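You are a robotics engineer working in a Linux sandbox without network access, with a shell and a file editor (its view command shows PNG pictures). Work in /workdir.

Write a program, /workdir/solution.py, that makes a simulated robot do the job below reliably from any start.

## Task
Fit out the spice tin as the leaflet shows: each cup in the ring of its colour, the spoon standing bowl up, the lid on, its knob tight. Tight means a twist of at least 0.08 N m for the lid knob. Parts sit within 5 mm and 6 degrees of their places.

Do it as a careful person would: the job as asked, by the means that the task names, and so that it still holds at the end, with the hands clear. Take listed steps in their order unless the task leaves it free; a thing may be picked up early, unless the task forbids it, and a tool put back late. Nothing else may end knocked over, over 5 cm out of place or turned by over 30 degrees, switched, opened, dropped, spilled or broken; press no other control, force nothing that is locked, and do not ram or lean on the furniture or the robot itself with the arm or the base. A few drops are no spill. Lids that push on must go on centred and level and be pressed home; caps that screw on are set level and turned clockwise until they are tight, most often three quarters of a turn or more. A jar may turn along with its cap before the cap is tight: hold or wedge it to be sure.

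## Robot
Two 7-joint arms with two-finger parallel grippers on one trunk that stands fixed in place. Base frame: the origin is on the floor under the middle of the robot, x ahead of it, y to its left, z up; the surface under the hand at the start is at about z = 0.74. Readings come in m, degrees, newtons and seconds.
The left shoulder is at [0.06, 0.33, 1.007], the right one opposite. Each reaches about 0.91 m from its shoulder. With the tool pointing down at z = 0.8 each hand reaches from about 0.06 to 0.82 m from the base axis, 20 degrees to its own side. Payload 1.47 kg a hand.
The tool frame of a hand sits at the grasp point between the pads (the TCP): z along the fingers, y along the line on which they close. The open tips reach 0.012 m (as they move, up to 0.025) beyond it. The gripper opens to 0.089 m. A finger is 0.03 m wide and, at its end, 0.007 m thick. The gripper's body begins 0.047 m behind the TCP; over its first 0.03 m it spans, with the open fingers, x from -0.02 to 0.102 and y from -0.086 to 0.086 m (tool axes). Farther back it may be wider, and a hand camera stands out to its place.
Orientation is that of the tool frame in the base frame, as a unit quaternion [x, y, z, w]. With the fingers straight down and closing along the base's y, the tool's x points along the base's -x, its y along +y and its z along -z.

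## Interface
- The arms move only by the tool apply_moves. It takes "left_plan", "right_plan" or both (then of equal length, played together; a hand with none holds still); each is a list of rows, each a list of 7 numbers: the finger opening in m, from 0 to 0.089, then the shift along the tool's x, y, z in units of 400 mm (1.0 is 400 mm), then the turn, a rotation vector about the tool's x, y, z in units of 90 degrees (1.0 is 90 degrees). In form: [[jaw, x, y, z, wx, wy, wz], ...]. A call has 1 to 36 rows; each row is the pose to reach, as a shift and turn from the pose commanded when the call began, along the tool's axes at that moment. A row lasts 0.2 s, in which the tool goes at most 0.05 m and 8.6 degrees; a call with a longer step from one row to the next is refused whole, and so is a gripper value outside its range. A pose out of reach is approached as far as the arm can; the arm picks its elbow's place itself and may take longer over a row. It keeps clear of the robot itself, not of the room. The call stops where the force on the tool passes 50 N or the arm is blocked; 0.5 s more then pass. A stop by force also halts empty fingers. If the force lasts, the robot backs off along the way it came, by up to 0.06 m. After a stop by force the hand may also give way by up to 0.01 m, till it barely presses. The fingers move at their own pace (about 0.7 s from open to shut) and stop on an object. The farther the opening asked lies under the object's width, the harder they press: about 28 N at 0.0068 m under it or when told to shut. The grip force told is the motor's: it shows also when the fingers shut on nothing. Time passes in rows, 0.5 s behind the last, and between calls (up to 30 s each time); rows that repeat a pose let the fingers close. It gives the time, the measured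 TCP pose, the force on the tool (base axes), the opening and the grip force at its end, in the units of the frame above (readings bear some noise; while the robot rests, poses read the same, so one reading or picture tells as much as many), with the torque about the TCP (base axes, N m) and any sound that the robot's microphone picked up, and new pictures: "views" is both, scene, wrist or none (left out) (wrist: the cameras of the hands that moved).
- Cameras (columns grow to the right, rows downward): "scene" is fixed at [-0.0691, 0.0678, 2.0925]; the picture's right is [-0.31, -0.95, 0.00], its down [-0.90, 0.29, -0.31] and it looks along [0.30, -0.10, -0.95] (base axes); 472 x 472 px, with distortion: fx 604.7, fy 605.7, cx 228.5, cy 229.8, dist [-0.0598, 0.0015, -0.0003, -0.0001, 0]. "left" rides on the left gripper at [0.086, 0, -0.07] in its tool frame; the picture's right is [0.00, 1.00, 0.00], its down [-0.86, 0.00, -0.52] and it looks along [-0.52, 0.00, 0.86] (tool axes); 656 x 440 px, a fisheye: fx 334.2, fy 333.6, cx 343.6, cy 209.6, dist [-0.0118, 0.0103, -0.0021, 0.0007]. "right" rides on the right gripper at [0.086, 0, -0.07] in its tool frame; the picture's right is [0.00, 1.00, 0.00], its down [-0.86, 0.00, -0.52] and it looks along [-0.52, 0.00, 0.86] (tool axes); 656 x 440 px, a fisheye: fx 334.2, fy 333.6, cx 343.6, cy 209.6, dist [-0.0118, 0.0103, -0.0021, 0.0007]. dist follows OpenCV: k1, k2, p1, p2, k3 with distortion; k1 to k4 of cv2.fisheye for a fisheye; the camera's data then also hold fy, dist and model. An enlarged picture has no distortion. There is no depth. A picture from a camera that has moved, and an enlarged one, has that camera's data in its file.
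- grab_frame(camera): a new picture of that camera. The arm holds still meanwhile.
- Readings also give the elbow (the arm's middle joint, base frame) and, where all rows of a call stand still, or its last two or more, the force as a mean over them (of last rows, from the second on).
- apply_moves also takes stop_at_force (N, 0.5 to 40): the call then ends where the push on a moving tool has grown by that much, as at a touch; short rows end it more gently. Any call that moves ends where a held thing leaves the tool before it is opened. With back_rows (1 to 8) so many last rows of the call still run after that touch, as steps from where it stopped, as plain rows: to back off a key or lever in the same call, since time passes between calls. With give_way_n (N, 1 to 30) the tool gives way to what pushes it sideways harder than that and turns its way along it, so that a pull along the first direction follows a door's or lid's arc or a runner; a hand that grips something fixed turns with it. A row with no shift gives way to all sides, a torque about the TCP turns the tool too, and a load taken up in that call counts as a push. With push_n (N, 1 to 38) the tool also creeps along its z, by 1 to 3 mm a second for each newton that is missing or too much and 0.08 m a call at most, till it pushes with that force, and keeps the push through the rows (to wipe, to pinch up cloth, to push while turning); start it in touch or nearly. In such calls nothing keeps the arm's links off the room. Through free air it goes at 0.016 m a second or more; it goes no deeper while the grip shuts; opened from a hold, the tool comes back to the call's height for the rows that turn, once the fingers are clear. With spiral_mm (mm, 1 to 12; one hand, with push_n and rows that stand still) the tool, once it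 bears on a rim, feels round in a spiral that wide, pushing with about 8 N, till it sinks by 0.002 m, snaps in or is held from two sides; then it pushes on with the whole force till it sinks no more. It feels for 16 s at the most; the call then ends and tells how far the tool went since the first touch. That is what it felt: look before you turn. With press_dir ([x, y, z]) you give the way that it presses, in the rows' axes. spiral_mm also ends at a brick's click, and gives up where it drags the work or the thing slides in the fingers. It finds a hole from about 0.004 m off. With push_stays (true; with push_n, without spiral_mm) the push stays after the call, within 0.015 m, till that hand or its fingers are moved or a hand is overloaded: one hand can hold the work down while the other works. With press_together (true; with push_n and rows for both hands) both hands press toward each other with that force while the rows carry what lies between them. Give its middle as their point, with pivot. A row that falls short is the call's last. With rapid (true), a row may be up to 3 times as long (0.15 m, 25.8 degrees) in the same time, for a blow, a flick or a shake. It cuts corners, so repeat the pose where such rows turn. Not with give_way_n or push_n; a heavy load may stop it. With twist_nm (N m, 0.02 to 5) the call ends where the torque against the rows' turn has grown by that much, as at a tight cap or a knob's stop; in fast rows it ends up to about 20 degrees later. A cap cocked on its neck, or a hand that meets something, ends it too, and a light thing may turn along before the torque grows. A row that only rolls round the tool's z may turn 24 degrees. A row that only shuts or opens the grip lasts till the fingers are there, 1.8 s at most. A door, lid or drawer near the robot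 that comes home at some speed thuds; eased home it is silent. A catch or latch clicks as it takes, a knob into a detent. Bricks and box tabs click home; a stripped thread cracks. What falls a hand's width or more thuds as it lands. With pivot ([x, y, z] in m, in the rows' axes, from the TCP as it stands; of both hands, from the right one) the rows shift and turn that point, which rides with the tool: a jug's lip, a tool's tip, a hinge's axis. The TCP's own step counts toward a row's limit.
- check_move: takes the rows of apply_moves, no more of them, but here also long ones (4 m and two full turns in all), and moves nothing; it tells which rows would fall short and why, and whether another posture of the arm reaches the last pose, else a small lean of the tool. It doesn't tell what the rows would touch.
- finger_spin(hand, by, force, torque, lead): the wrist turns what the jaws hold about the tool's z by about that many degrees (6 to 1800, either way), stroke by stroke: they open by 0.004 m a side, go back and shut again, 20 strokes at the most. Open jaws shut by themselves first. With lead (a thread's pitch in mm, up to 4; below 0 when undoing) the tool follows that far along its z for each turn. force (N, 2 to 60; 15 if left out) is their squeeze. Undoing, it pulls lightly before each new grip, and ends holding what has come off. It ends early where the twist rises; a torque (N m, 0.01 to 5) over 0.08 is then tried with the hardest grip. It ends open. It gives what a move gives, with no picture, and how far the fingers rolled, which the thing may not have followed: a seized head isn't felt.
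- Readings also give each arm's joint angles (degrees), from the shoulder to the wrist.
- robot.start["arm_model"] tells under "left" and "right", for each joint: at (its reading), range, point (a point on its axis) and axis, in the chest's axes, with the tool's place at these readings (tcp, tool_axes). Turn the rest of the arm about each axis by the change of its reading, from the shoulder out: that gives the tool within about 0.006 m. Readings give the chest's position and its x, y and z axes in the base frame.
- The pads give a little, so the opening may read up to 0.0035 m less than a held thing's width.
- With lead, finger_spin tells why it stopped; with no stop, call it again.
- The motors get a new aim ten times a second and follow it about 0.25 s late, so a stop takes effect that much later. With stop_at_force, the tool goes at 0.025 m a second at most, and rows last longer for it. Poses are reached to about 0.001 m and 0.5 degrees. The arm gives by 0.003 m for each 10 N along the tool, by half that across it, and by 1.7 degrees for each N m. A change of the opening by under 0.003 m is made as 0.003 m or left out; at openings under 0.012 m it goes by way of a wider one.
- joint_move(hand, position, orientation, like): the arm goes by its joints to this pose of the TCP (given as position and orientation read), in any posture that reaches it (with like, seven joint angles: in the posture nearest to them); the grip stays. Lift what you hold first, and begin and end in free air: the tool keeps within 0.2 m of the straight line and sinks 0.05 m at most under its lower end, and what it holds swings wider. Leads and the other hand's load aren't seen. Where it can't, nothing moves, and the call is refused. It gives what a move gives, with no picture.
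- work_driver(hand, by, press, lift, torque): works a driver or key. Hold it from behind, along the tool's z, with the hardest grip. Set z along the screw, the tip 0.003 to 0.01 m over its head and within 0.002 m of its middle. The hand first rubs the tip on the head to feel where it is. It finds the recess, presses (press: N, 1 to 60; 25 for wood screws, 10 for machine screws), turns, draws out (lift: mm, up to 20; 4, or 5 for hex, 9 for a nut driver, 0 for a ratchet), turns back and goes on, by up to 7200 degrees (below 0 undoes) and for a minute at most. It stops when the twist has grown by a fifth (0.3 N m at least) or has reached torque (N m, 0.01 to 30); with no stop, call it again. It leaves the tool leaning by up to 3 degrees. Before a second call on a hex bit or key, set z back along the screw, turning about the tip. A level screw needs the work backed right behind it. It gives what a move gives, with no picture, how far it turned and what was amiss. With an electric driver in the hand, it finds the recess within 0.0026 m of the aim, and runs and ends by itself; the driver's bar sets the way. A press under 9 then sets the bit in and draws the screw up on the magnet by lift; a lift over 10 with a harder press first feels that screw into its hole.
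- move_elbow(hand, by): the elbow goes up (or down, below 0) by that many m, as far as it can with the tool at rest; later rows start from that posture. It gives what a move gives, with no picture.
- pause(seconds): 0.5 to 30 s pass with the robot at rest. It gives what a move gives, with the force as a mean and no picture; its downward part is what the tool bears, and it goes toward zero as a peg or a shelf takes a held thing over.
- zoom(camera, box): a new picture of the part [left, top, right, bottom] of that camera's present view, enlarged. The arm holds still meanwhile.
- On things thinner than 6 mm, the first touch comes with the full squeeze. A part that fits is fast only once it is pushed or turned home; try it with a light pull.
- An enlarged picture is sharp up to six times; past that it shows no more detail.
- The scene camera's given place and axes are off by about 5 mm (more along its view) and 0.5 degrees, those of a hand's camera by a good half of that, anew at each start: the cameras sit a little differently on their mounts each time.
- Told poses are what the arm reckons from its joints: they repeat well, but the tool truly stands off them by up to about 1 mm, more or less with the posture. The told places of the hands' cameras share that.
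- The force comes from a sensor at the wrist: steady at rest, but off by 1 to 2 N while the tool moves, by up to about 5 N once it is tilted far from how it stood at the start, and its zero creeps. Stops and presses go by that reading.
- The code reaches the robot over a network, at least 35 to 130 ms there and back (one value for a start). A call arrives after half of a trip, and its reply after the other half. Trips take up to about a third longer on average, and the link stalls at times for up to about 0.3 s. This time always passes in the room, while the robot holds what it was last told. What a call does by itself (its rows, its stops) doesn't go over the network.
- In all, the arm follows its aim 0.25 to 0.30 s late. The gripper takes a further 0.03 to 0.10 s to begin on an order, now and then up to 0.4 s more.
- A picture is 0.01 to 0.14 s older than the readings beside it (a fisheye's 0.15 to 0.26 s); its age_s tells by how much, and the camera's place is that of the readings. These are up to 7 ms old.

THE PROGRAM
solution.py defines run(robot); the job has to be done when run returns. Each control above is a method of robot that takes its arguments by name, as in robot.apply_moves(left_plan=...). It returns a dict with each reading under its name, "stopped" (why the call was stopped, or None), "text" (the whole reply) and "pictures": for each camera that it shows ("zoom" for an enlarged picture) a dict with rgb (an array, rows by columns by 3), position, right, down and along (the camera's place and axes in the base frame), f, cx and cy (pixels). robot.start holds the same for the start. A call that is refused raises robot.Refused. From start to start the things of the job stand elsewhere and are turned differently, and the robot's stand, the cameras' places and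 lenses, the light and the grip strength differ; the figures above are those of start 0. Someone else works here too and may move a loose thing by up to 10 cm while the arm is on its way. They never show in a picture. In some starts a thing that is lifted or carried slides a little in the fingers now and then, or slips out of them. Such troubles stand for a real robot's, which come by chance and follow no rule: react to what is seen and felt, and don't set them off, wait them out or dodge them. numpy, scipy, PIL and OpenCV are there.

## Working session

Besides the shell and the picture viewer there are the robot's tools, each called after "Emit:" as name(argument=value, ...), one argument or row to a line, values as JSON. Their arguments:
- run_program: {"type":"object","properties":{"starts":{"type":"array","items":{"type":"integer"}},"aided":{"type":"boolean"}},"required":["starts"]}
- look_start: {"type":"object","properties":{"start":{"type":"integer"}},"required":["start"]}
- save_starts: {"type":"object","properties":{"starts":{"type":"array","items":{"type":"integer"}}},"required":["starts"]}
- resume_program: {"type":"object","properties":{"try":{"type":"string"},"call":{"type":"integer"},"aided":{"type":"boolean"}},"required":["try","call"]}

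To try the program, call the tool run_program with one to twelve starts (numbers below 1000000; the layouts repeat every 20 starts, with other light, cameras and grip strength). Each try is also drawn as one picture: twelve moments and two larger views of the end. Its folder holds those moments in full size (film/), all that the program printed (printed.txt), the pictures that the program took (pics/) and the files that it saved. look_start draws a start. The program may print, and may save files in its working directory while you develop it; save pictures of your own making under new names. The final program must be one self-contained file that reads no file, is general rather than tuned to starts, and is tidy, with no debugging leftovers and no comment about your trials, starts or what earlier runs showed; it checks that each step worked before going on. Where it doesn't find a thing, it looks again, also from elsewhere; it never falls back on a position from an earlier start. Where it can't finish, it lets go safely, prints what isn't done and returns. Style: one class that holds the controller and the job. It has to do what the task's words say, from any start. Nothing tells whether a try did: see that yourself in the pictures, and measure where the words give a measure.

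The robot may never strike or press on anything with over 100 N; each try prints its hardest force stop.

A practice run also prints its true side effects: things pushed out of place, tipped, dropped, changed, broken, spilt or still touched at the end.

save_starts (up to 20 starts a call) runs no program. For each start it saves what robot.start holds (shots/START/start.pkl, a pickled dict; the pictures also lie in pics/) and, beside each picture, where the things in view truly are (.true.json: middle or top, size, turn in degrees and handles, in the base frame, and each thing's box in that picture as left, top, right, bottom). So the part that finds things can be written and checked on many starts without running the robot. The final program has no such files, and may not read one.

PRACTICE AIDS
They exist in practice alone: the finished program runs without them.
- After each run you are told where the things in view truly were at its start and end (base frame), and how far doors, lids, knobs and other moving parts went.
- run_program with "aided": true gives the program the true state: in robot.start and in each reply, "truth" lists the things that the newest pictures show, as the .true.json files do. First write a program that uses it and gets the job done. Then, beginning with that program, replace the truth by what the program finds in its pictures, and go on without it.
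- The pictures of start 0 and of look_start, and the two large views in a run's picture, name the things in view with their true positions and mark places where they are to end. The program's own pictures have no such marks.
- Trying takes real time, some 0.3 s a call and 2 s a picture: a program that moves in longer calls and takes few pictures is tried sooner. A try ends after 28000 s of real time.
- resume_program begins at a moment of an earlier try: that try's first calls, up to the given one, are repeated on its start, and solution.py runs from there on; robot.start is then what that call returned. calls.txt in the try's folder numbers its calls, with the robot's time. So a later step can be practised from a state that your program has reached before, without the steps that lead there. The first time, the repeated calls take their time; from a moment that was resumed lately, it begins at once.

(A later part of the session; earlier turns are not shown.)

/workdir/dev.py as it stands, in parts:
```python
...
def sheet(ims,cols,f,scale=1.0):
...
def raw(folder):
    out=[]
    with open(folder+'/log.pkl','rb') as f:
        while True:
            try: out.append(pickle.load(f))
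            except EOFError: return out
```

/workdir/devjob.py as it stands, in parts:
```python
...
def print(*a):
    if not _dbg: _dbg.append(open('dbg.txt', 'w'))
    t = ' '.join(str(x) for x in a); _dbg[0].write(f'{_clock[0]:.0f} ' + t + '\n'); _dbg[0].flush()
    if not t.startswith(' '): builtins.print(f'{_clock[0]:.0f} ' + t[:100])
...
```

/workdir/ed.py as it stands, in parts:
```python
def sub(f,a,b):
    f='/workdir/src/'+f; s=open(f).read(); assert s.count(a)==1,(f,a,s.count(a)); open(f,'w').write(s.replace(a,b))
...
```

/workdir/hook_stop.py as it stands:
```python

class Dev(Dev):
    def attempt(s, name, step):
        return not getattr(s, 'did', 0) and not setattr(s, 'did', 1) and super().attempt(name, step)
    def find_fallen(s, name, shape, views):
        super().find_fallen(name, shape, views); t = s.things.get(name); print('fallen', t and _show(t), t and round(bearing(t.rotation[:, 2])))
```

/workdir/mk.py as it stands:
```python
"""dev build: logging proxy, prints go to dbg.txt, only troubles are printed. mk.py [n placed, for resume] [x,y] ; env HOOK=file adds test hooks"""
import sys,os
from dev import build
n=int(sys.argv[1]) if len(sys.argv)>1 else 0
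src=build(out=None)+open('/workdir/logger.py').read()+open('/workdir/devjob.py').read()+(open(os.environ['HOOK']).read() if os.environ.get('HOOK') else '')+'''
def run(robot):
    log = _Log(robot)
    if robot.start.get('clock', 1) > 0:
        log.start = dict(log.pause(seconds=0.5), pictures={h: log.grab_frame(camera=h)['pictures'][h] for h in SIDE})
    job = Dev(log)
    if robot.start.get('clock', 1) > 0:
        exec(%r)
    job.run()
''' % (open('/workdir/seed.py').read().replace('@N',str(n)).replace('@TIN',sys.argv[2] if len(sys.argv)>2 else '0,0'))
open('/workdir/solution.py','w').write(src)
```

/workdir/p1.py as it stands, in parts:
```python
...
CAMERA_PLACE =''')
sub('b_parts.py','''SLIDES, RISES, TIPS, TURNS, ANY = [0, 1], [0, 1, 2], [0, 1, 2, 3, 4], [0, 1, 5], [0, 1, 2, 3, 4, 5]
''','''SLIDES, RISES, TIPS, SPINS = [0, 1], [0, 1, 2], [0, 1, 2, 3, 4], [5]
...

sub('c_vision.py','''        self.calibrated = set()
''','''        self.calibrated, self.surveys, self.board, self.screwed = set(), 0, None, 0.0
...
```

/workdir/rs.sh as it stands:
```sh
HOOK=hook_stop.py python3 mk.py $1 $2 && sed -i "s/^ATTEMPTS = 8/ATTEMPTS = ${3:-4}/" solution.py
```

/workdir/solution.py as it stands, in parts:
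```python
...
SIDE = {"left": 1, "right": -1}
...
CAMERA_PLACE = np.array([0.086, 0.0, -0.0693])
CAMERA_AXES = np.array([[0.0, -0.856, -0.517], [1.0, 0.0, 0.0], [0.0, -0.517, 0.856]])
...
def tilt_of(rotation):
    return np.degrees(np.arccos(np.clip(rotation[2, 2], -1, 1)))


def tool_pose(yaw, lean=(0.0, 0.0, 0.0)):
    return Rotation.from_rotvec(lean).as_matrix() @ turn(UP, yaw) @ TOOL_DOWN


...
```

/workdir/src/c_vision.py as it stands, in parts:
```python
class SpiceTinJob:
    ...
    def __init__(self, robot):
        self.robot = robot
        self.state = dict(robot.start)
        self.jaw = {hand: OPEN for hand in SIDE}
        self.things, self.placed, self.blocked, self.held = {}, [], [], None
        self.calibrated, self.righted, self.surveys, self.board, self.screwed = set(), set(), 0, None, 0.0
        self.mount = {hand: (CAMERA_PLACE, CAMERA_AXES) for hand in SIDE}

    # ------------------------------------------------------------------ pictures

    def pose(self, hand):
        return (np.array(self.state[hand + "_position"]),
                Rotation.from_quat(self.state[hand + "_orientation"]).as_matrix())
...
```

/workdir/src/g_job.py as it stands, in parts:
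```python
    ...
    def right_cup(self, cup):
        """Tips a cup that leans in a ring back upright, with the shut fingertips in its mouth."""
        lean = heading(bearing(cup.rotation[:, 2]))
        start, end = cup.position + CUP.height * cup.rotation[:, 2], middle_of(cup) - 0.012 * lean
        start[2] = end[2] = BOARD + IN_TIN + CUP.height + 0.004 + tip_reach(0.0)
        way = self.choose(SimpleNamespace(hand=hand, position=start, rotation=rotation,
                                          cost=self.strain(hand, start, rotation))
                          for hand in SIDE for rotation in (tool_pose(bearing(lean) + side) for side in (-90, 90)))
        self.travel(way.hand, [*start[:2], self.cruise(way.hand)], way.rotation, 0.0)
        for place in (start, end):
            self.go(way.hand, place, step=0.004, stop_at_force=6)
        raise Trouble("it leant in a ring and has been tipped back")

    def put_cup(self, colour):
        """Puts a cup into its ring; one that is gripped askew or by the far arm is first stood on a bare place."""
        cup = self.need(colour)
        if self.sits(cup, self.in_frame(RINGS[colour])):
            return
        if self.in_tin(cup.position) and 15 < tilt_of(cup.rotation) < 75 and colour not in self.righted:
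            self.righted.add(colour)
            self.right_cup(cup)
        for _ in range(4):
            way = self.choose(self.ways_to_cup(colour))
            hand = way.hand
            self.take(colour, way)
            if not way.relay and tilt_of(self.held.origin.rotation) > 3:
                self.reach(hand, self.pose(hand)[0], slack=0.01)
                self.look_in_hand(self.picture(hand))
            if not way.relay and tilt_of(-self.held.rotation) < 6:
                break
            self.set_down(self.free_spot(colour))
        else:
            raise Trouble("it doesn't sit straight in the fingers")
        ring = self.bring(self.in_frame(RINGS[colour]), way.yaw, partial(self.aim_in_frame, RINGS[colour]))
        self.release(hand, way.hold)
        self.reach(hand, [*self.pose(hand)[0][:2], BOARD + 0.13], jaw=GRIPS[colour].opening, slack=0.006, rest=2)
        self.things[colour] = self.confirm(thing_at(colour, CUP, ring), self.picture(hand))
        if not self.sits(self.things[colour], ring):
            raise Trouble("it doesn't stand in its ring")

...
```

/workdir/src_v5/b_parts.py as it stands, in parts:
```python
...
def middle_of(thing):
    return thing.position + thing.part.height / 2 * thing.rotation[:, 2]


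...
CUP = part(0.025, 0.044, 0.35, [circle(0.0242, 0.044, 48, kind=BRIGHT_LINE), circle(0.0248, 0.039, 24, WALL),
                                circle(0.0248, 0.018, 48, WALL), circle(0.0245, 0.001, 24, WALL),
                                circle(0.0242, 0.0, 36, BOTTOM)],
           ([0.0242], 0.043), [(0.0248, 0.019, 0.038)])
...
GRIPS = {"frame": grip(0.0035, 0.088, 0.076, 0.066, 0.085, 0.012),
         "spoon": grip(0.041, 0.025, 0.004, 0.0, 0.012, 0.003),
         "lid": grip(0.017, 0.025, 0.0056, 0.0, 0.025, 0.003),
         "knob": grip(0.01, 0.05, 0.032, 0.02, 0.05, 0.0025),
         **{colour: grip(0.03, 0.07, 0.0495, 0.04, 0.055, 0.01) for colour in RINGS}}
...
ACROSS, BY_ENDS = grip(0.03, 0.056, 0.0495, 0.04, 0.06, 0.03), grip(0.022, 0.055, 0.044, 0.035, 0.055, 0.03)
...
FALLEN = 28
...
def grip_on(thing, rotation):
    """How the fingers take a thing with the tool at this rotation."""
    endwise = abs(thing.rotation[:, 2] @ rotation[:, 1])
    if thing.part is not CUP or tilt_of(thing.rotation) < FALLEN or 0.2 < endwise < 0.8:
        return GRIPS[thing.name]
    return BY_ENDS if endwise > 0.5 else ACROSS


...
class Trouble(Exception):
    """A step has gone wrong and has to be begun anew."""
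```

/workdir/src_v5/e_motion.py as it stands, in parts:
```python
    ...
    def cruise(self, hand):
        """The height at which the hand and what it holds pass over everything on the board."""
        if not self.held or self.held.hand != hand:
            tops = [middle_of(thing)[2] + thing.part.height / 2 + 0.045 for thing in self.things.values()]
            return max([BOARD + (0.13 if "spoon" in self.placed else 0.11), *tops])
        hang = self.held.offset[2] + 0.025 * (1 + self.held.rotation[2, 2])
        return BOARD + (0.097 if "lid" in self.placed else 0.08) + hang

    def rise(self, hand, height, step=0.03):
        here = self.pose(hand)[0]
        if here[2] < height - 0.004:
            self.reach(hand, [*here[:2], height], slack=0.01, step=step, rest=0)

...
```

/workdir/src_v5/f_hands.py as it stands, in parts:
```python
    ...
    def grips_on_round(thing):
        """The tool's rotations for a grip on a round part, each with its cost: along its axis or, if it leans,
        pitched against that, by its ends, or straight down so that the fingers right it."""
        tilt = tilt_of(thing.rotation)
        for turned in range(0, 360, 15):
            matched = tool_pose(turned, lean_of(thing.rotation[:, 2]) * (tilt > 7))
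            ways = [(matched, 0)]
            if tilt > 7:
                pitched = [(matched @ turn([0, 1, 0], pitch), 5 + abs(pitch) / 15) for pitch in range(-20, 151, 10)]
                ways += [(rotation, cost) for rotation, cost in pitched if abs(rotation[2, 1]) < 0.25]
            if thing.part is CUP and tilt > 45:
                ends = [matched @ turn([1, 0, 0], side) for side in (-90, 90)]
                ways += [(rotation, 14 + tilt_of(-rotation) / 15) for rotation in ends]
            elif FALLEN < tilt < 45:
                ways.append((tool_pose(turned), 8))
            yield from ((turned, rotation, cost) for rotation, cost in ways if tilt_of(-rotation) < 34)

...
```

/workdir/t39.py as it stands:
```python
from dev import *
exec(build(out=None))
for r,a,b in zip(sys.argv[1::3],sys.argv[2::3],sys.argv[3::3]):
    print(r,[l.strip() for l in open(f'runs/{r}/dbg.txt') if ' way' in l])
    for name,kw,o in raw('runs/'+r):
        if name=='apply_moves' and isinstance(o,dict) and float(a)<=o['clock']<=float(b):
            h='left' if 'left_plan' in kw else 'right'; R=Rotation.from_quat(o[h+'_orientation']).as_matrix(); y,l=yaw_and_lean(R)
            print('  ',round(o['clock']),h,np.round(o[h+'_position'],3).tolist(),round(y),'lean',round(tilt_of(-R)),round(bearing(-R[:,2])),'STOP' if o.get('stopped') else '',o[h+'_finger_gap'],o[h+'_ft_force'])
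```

Emit:
resume_program(
  try="025_start302",
  call=127,
  aided=true,
)

```text
start 302: the program ran to its end; ended at 499 s after 115 calls; force stops 0; side effects: none; picture: runs/041_start302/film.png
truly, at the start (base frame, m): cup frame middle [0.556, 0.08, 0.757], turned -90.0 degrees; turmeric cup middle [0.377, -0.354, 0.771], turned -4.0 degrees; chilli cup middle [0.394, -0.072, 0.771], turned -90.0 degrees; cardamom cup middle [0.36, -0.471, 0.771], turned 165.0 degrees; salt cup middle [0.424, 0.057, 0.771], turned 48.0 degrees; peppercorn cup middle [0.37, -0.162, 0.771], turned -113.0 degrees; masala cup middle [0.34, 0.014, 0.768], turned -89.0 degrees; clove cup middle [0.394, -0.248, 0.771], turned -90.0 degrees; spice spoon middle [0.461, -0.285, 0.777], turned -90.0 degrees; spice tin lid middle [0.556, -0.405, 0.763], turned -90.0 degrees; lid knob middle [0.461, -0.032, 0.763], turned -90.0 degrees; spice board middle [0.506, -0.16, 0.751], turned -90.0 degrees; spice tin middle [0.556, -0.16, 0.78], turned -90.0 degrees; yellow napkin middle [0.676, 0.365, 0.756], its own corners [[0.716, 0.4, 0.741], [0.76, 0.297, 0.75], [0.682, 0.236, 0.741], [0.543, 0.473, 0.741]], 34% lying open
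truly, at the end (base frame, m): cup frame middle [0.555, -0.158, 0.76], turned -92.0 degrees; turmeric cup middle [0.556, -0.158, 0.774], turned -4.0 degrees; chilli cup middle [0.607, -0.189, 0.774], turned -107.0 degrees; cardamom cup middle [0.36, -0.471, 0.771], turned 165.0 degrees; salt cup middle [0.557, -0.098, 0.774], turned 47.0 degrees; peppercorn cup middle [0.37, -0.162, 0.771], turned -113.0 degrees; masala cup middle [0.503, -0.187, 0.774], turned -90.0 degrees; clove cup middle [0.553, -0.217, 0.784], turned -111.0 degrees; spice spoon middle [0.461, -0.285, 0.777], turned -90.0 degrees; spice tin lid middle [0.556, -0.405, 0.763], turned -90.0 degrees; lid knob middle [0.461, -0.032, 0.763], turned -90.0 degrees
265 fallen brown [ 0.5395 -0.2139  0.7732] tilt 63.2 s 0.37/2.52 -9
296 Step 'brown': it leant in a ring and has been tipped back.
359 fallen brown [ 0.5361 -0.2143  0.7691] tilt 50.1 s 0.49/2.43 -7
396 Step 'brown': the fingers met something.
458 fallen brown [ 0.5366 -0.2144  0.7686] tilt 49.7 s 0.41/2.78 -7
495 Step 'brown': the fingers met something.
499 Not done: brown, black, green, spoon, lid, knob
```

```bash
cd /workdir && python3 t39.py 041_start302 285 300; python3 - <<'E'
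from dev import *
L=raw('runs/041_start302'); I=[]
idx=[i for i,(n,kw,o) in enumerate(L) if n=='grab_frame' and isinstance(o,dict)][2:]
for i in idx[23:26]:
    p=list(L[i][2]['pictures'].values())[0]; im=cv2.imdecode(p['rgb'],1); I.append(im[:320,170:520])
    print([(x['centre'],x['tilt']) for x in L[i][2]['truth'] if 'clove' in x['name']])
sheet(I,3,'v.png',1.2)
E
```

```text
041_start302 ['265    way right 0.0 -99', '389    way right 24.1 -193 True', '489    way right 28.9 -183 True']
   290 right [0.574, -0.208, 0.875] -134 lean 0 -22  0.0 [0.0, 0.1, 0.2]
   292 right [0.578, -0.221, 0.859] -99 lean 0 -113  0.0 [0.2, 0.2, 0.1]
   295 right [0.578, -0.22, 0.831] -99 lean 0 -113 STOP 0.0 [0.2, 0.1, 0.2]
   296 right [0.572, -0.218, 0.831] -99 lean 0 -113 STOP 0.0 [0.4, 0.3, 2.3]
   298 right [0.573, -0.218, 0.833] -99 lean 0 175  0.0075 [1.4, 0.2, 5.5]
   298 right [0.571, -0.218, 0.855] -99 lean 0 85  0.0082 [-0.2, 0.2, 0.7]
[([0.553, -0.217, 0.784], 51)]
[([0.553, -0.217, 0.784], 51)]
[([0.553, -0.217, 0.784], 51)]
```

View /workdir/v.png

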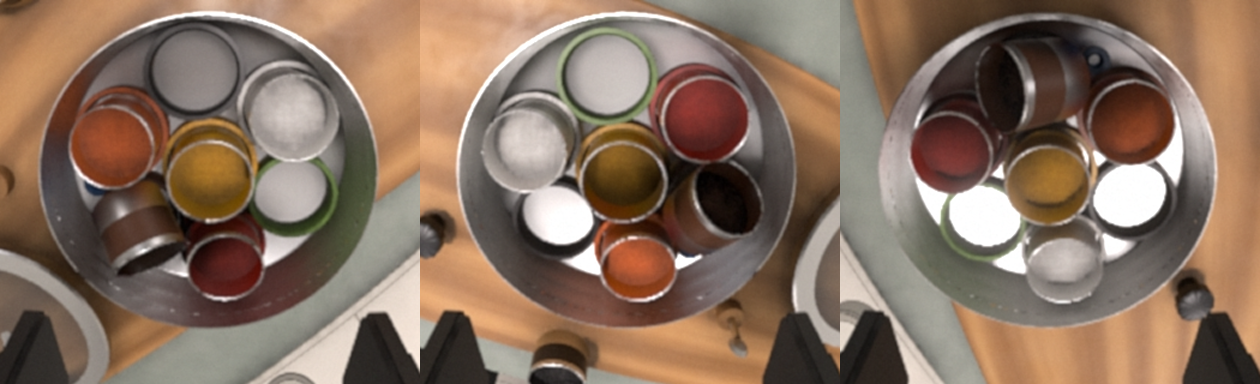

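```bash
cd /workdir && python3 - <<'E'
from ed import *
sub('g_job.py','''cup.position + CUP.height * cup.rotation[:, 2], middle_of(cup) - 0.012 * lean
''','''cup.position + CUP.height * cup.rotation[:, 2] + 0.01 * lean, middle_of(cup) - 0.012 * lean
''')
sub('g_job.py','for side in (-90, 90)))','for side in (0, 180)))')
sub('g_job.py','''        raise Trouble("it leant in''','''        self.rise(way.hand, self.cruise(way.hand))
        raise Trouble("it leant in''')
E
sh rs.sh 5 0.556,-0.16 2
```

```text
(no output)
```

Emit:
resume_program(
  try="025_start302",
  call=127,
  aided=true,
)

```text
start 302: the program ran to its end; ended at 349 s after 64 calls; force stops 0; side effects: none; picture: runs/042_start302/film.png
truly, at the start (base frame, m): cup frame middle [0.556, 0.08, 0.757], turned -90.0 degrees; turmeric cup middle [0.377, -0.354, 0.771], turned -4.0 degrees; chilli cup middle [0.394, -0.072, 0.771], turned -90.0 degrees; cardamom cup middle [0.36, -0.471, 0.771], turned 165.0 degrees; salt cup middle [0.424, 0.057, 0.771], turned 48.0 degrees; peppercorn cup middle [0.37, -0.162, 0.771], turned -113.0 degrees; masala cup middle [0.34, 0.014, 0.768], turned -89.0 degrees; clove cup middle [0.394, -0.248, 0.771], turned -90.0 degrees; spice spoon middle [0.461, -0.285, 0.777], turned -90.0 degrees; spice tin lid middle [0.556, -0.405, 0.763], turned -90.0 degrees; lid knob middle [0.461, -0.032, 0.763], turned -90.0 degrees; spice board middle [0.506, -0.16, 0.751], turned -90.0 degrees; spice tin middle [0.556, -0.16, 0.78], turned -90.0 degrees; yellow napkin middle [0.676, 0.365, 0.756], its own corners [[0.716, 0.4, 0.741], [0.76, 0.297, 0.75], [0.682, 0.236, 0.741], [0.543, 0.473, 0.741]], 34% lying open
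truly, at the end (base frame, m): cup frame middle [0.558, -0.158, 0.76], turned -90.0 degrees; turmeric cup middle [0.557, -0.158, 0.774], turned -4.0 degrees; chilli cup middle [0.61, -0.189, 0.774], turned -106.0 degrees; cardamom cup middle [0.36, -0.471, 0.771], turned 165.0 degrees; salt cup middle [0.557, -0.098, 0.774], turned 47.0 degrees; peppercorn cup middle [0.37, -0.162, 0.771], turned -113.0 degrees; masala cup middle [0.505, -0.188, 0.774], turned -89.0 degrees; clove cup middle [0.558, -0.218, 0.774], turned -114.0 degrees; spice spoon middle [0.461, -0.285, 0.777], turned -90.0 degrees; spice tin lid middle [0.556, -0.405, 0.763], turned -90.0 degrees; lid knob middle [0.461, -0.032, 0.763], turned -90.0 degrees
265 fallen brown [ 0.5395 -0.214   0.7714] tilt 62.6 s 0.37/2.52 -9
295 Step 'brown': it leant in a ring and has been tipped back.
348 Not done: black, green, spoon, lid, knob
```

```bash
cd /workdir; grep -H "slipped\|leaves\|left the" runs/0{17,19,20,24}_*/printed.txt | cut -c1-140; cat t13.py | head -30; sh rs.sh 2 0.456,-0.01 2
```

```text
runs/017_start203/printed.txt:TROUBLE orange: the right arm was stopped: stopped in row 2 (right hand): the held thing left the tool; the co
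runs/017_start208/printed.txt:TROUBLE red: the right arm was stopped: stopped in row 4 (right hand): the held thing left the tool; the comma
runs/017_start208/printed.txt:TROUBLE red: the right arm was stopped: stopped in row 2 (right hand): the held thing left the tool; the comma
runs/017_start208/printed.txt:TROUBLE red: the right arm was stopped: stopped in row 2 (right hand): the held thing left the tool; the comma
runs/019_start222/printed.txt:TROUBLE recovering: the right arm was stopped: stopped in row 3 (right hand): the held thing left the tool; th
runs/019_start222/printed.txt:TROUBLE recovering: the right arm was stopped: stopped in row 2 (right hand): the held thing left the tool; th
runs/020_start228/printed.txt:182 Step 'red': the right arm was stopped: stopped in row 2 (right hand): the held thing left the tool; 
runs/020_start228/printed.txt:292 Step 'black': the right arm was stopped: stopped in row 4 (right hand): the held thing left the tool
runs/020_start228/printed.txt:355 Step 'black': the right arm was stopped: stopped in row 5 (right hand): the held thing left the tool
runs/020_start228/printed.txt:505 Step 'lid': it has slipped out of the fingers.
runs/020_start228/printed.txt:573 Step 'lid': the right arm was stopped: stopped in row 2 (right hand): the held thing left the tool; 
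runs/020_start229/printed.txt:302 Step 'green': the right arm was stopped: stopped in row 4 (right hand): the held thing left the tool
runs/020_start229/printed.txt:360 Step 'green': the right arm was stopped: stopped in row 2 (right hand): the held thing left the tool
runs/020_start230/printed.txt:247 Step 'red': the right arm was stopped: stopped in row 4 (right hand): the held thing left the tool; 
runs/020_start234/printed.txt:124 Step 'orange': the right arm was stopped: stopped in row 4 (right hand): the held thing left the too
runs/020_start234/printed.txt:321 Step 'brown': the right arm was stopped: stopped in row 6 (right hand): the held thing left the tool
runs/024_start240/printed.txt:234 Step 'black': the right arm was stopped: stopped in row 8 (right hand): the held thing left the tool
runs/024_start246/printed.txt:106 Step 'yellow': the right arm was stopped: stopped in row 4 (right hand): the held thing left the too
from dev import *
from scipy.spatial.transform import Rotation
import pickle
def raw(folder):
    out=[]
    with open(folder+'/log.pkl','rb') as f:
        while True:
            try: out.append(pickle.load(f))
            except EOFError: return out
for run in sys.argv[1:]:
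    log=raw(run); T={}; held=None; out=[]
    for i,(n,k,o) in enumerate(log):
        if not isinstance(o,dict): continue
        fresh={t['name']:t for t in o.get('truth',[]) if 'centre' in t}; T.update(fresh)
        if n!='apply_moves': continue
        h='left' if 'left_plan' in k else 'right'
        p=np.array(o[h+'_position']); R=Rotation.from_quat(o[h+'_orientation']).as_matrix(); g=o[h+'_gripper_force']
        if g>8 and not held:
            name=min((x for x in T if x not in('spice tin','spice board')),key=lambda x:np.linalg.norm(np.array(T[x]['centre'])[:2]-p[:2])+(.05 if x=='cup frame' and o[h+'_finger_gap']<.06 else 0)+(.01 if 'cup' in x and x!='cup frame' and o[h+'_finger_gap']<.04 else 0)+(.01 if 'tin lid' in x and o[h+'_finger_gap']>.02 else 0))
            held=dict(name=name,off=(np.array(T[name]['centre'])-p)@R,gap=o[h+'_finger_gap'],g=g,mx=np.zeros(3),i=i,h=h,tilt=0,t0=T[name]['tilt'])
        elif held and g>8 and held['name'] in fresh and not k.get('push_n') and not k.get('stop_at_force'):
            d=(np.array(fresh[held['name']]['centre'])-p)@R-held['off']
            if np.linalg.norm(d)>np.linalg.norm(held['mx']): held['mx']=d
            held['tilt']=max(held['tilt'],abs(fresh[held['name']]['tilt']-held['t0']))
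        elif held and g<=8:
            lost='left the tool' in (o['stopped'] or '')
            if 'knob' in held['name'] and out and 'knob' in out[-1] and not lost and np.linalg.norm(held['mx'])<.002: pass
            else: out.append(f"{held['name'].split()[0] if 'cup' in held['name'] else held['name'].split()[-1]}/{held['h'][0]} {held['gap']*1000:.1f} {held['g']:.0f}N"+(f" SLID{(held['mx']*1000).round()} t{held['tilt']} @{held['i']}" if np.linalg.norm(held['mx'])>.002 else '')+(' LOST' if lost else ''))
            held=None
    print(run[-3:],'; '.join(out))
```

Emit:
resume_program(
  try="025_start306",
  call=144,
  aided=true,
)

```text
start 306: the program ran to its end; ended at 375 s after 57 calls; force stops 0; side effects: none; picture: runs/043_start306/film.png
truly, at the start (base frame, m): cup frame middle [0.456, 0.23, 0.757], turned -90.0 degrees; turmeric cup middle [0.294, -0.186, 0.771], turned -90.0 degrees; chilli cup middle [0.294, 0.078, 0.771], turned -90.0 degrees; cardamom cup middle [0.314, -0.298, 0.771], turned 88.0 degrees; salt cup middle [0.306, 0.241, 0.771], turned 77.0 degrees; peppercorn cup middle [0.282, -0.019, 0.771], turned -123.0 degrees; masala cup middle [0.294, 0.166, 0.771], turned -90.0 degrees; clove cup middle [0.294, -0.098, 0.771], turned -90.0 degrees; spice spoon middle [0.361, -0.135, 0.777], turned -90.0 degrees; spice tin lid middle [0.456, -0.255, 0.763], turned -90.0 degrees; lid knob middle [0.286, 0.311, 0.763], turned -18.0 degrees; yellow napkin middle [0.576, 0.515, 0.756], its own corners [[0.616, 0.55, 0.741], [0.66, 0.447, 0.75], [0.582, 0.386, 0.741], [0.443, 0.623, 0.741]], 34% lying open; spice tin middle [0.456, -0.01, 0.78], turned -90.0 degrees; spice board middle [0.406, -0.01, 0.751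], turned -90.0 degrees; spice tin leaflet middle [0.719, -0.056, 0.873], turned -89.0 degrees
truly, at the end (base frame, m): chilli cup middle [0.294, 0.078, 0.771], turned -90.0 degrees; cardamom cup middle [0.314, -0.298, 0.771], turned 88.0 degrees; salt cup middle [0.306, 0.241, 0.771], turned 77.0 degrees; spice tin lid middle [0.456, -0.255, 0.763], turned -90.0 degrees; lid knob middle [0.286, 0.311, 0.763], turned -18.0 degrees; yellow napkin middle [0.576, 0.515, 0.756], its own corners [[0.616, 0.55, 0.741], [0.66, 0.447, 0.75], [0.582, 0.386, 0.741], [0.443, 0.623, 0.741]], 34% lying open
326 Step 'orange': it leant in a ring and has been tipped back.
375 Not done: white, red, brown, black, green, spoon, lid, knob
```

```bash
cd /workdir && python3 - <<'E'
from dev import *
L=raw('runs/043_start306'); t=[x for n,k,o in L if isinstance(o,dict) for x in o.get('truth',[]) if 'masala' in x['name']]; print(t[-1]['centre'],t[-1]['tilt'])
from ed import *
sub('b_parts.py','''    endwise = abs(thing.rotation[:, 2] @ rotation[:, 1])
    if thing.part is not CUP or tilt_of(thing.rotation) < FALLEN or 0.2 < endwise < 0.8:
        return GRIPS[thing.name]
    return BY_ENDS if endwise > 0.5 else ACROSS
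''','''    if thing.part is CUP and tilt_of(thing.rotation) > FALLEN:
        return BY_ENDS if abs(thing.rotation[:, 2] @ rotation[:, 1]) > 0.7 else ACROSS
    return GRIPS[thing.name]
''')
sub('f_hands.py','''            elif FALLEN < tilt < 45:
                ways.append((tool_pose(turned), 8))
''','')
sub('f_hands.py','pitched against that, by its ends, or straight down so that the fingers right it."""','pitched against that or by its ends."""')
sub('g_job.py','''and colour not in self.righted:
            self.righted.add(colour)
            self.right_cup(cup)
''','''and self.righted.count(colour) < 3:
            self.righted.append(colour)
            self.right_cup(cup)
            raise Trouble("it leant in a ring and has been tipped back")
''')
sub('g_job.py','''        self.rise(way.hand, self.cruise(way.hand))
        raise Trouble("it leant in a ring and has been tipped back")
''','''        self.rise(way.hand, self.cruise(way.hand))
''')
sub('c_vision.py','''        self.things, self.placed, self.blocked, self.held = {}, [], [], None
        self.calibrated, self.righted, self.surveys, self.board, self.screwed = set(), set(), 0, None, 0.0
        self.mount = {hand: (CAMERA_PLACE, CAMERA_AXES) for hand in SIDE}
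''','''        self.mount = {hand: (CAMERA_PLACE, CAMERA_AXES) for hand in SIDE}
        self.calibrated = set()
        self.things, self.board, self.held = {}, None, None
        self.placed, self.righted, self.blocked = [], [], []
        self.surveys, self.screwed = 0, 0.0
''')
E
python3 mk.py; awk 'length>120{print FILENAME": "FNR}' src/*.py; python3 -m pyflakes solution.py 2>&1 | head; rm -rf src_v5; cp -r src src_v5
```

```text
[0.405, -0.042, 0.774] 0
python3.13: No module named pyflakes
```

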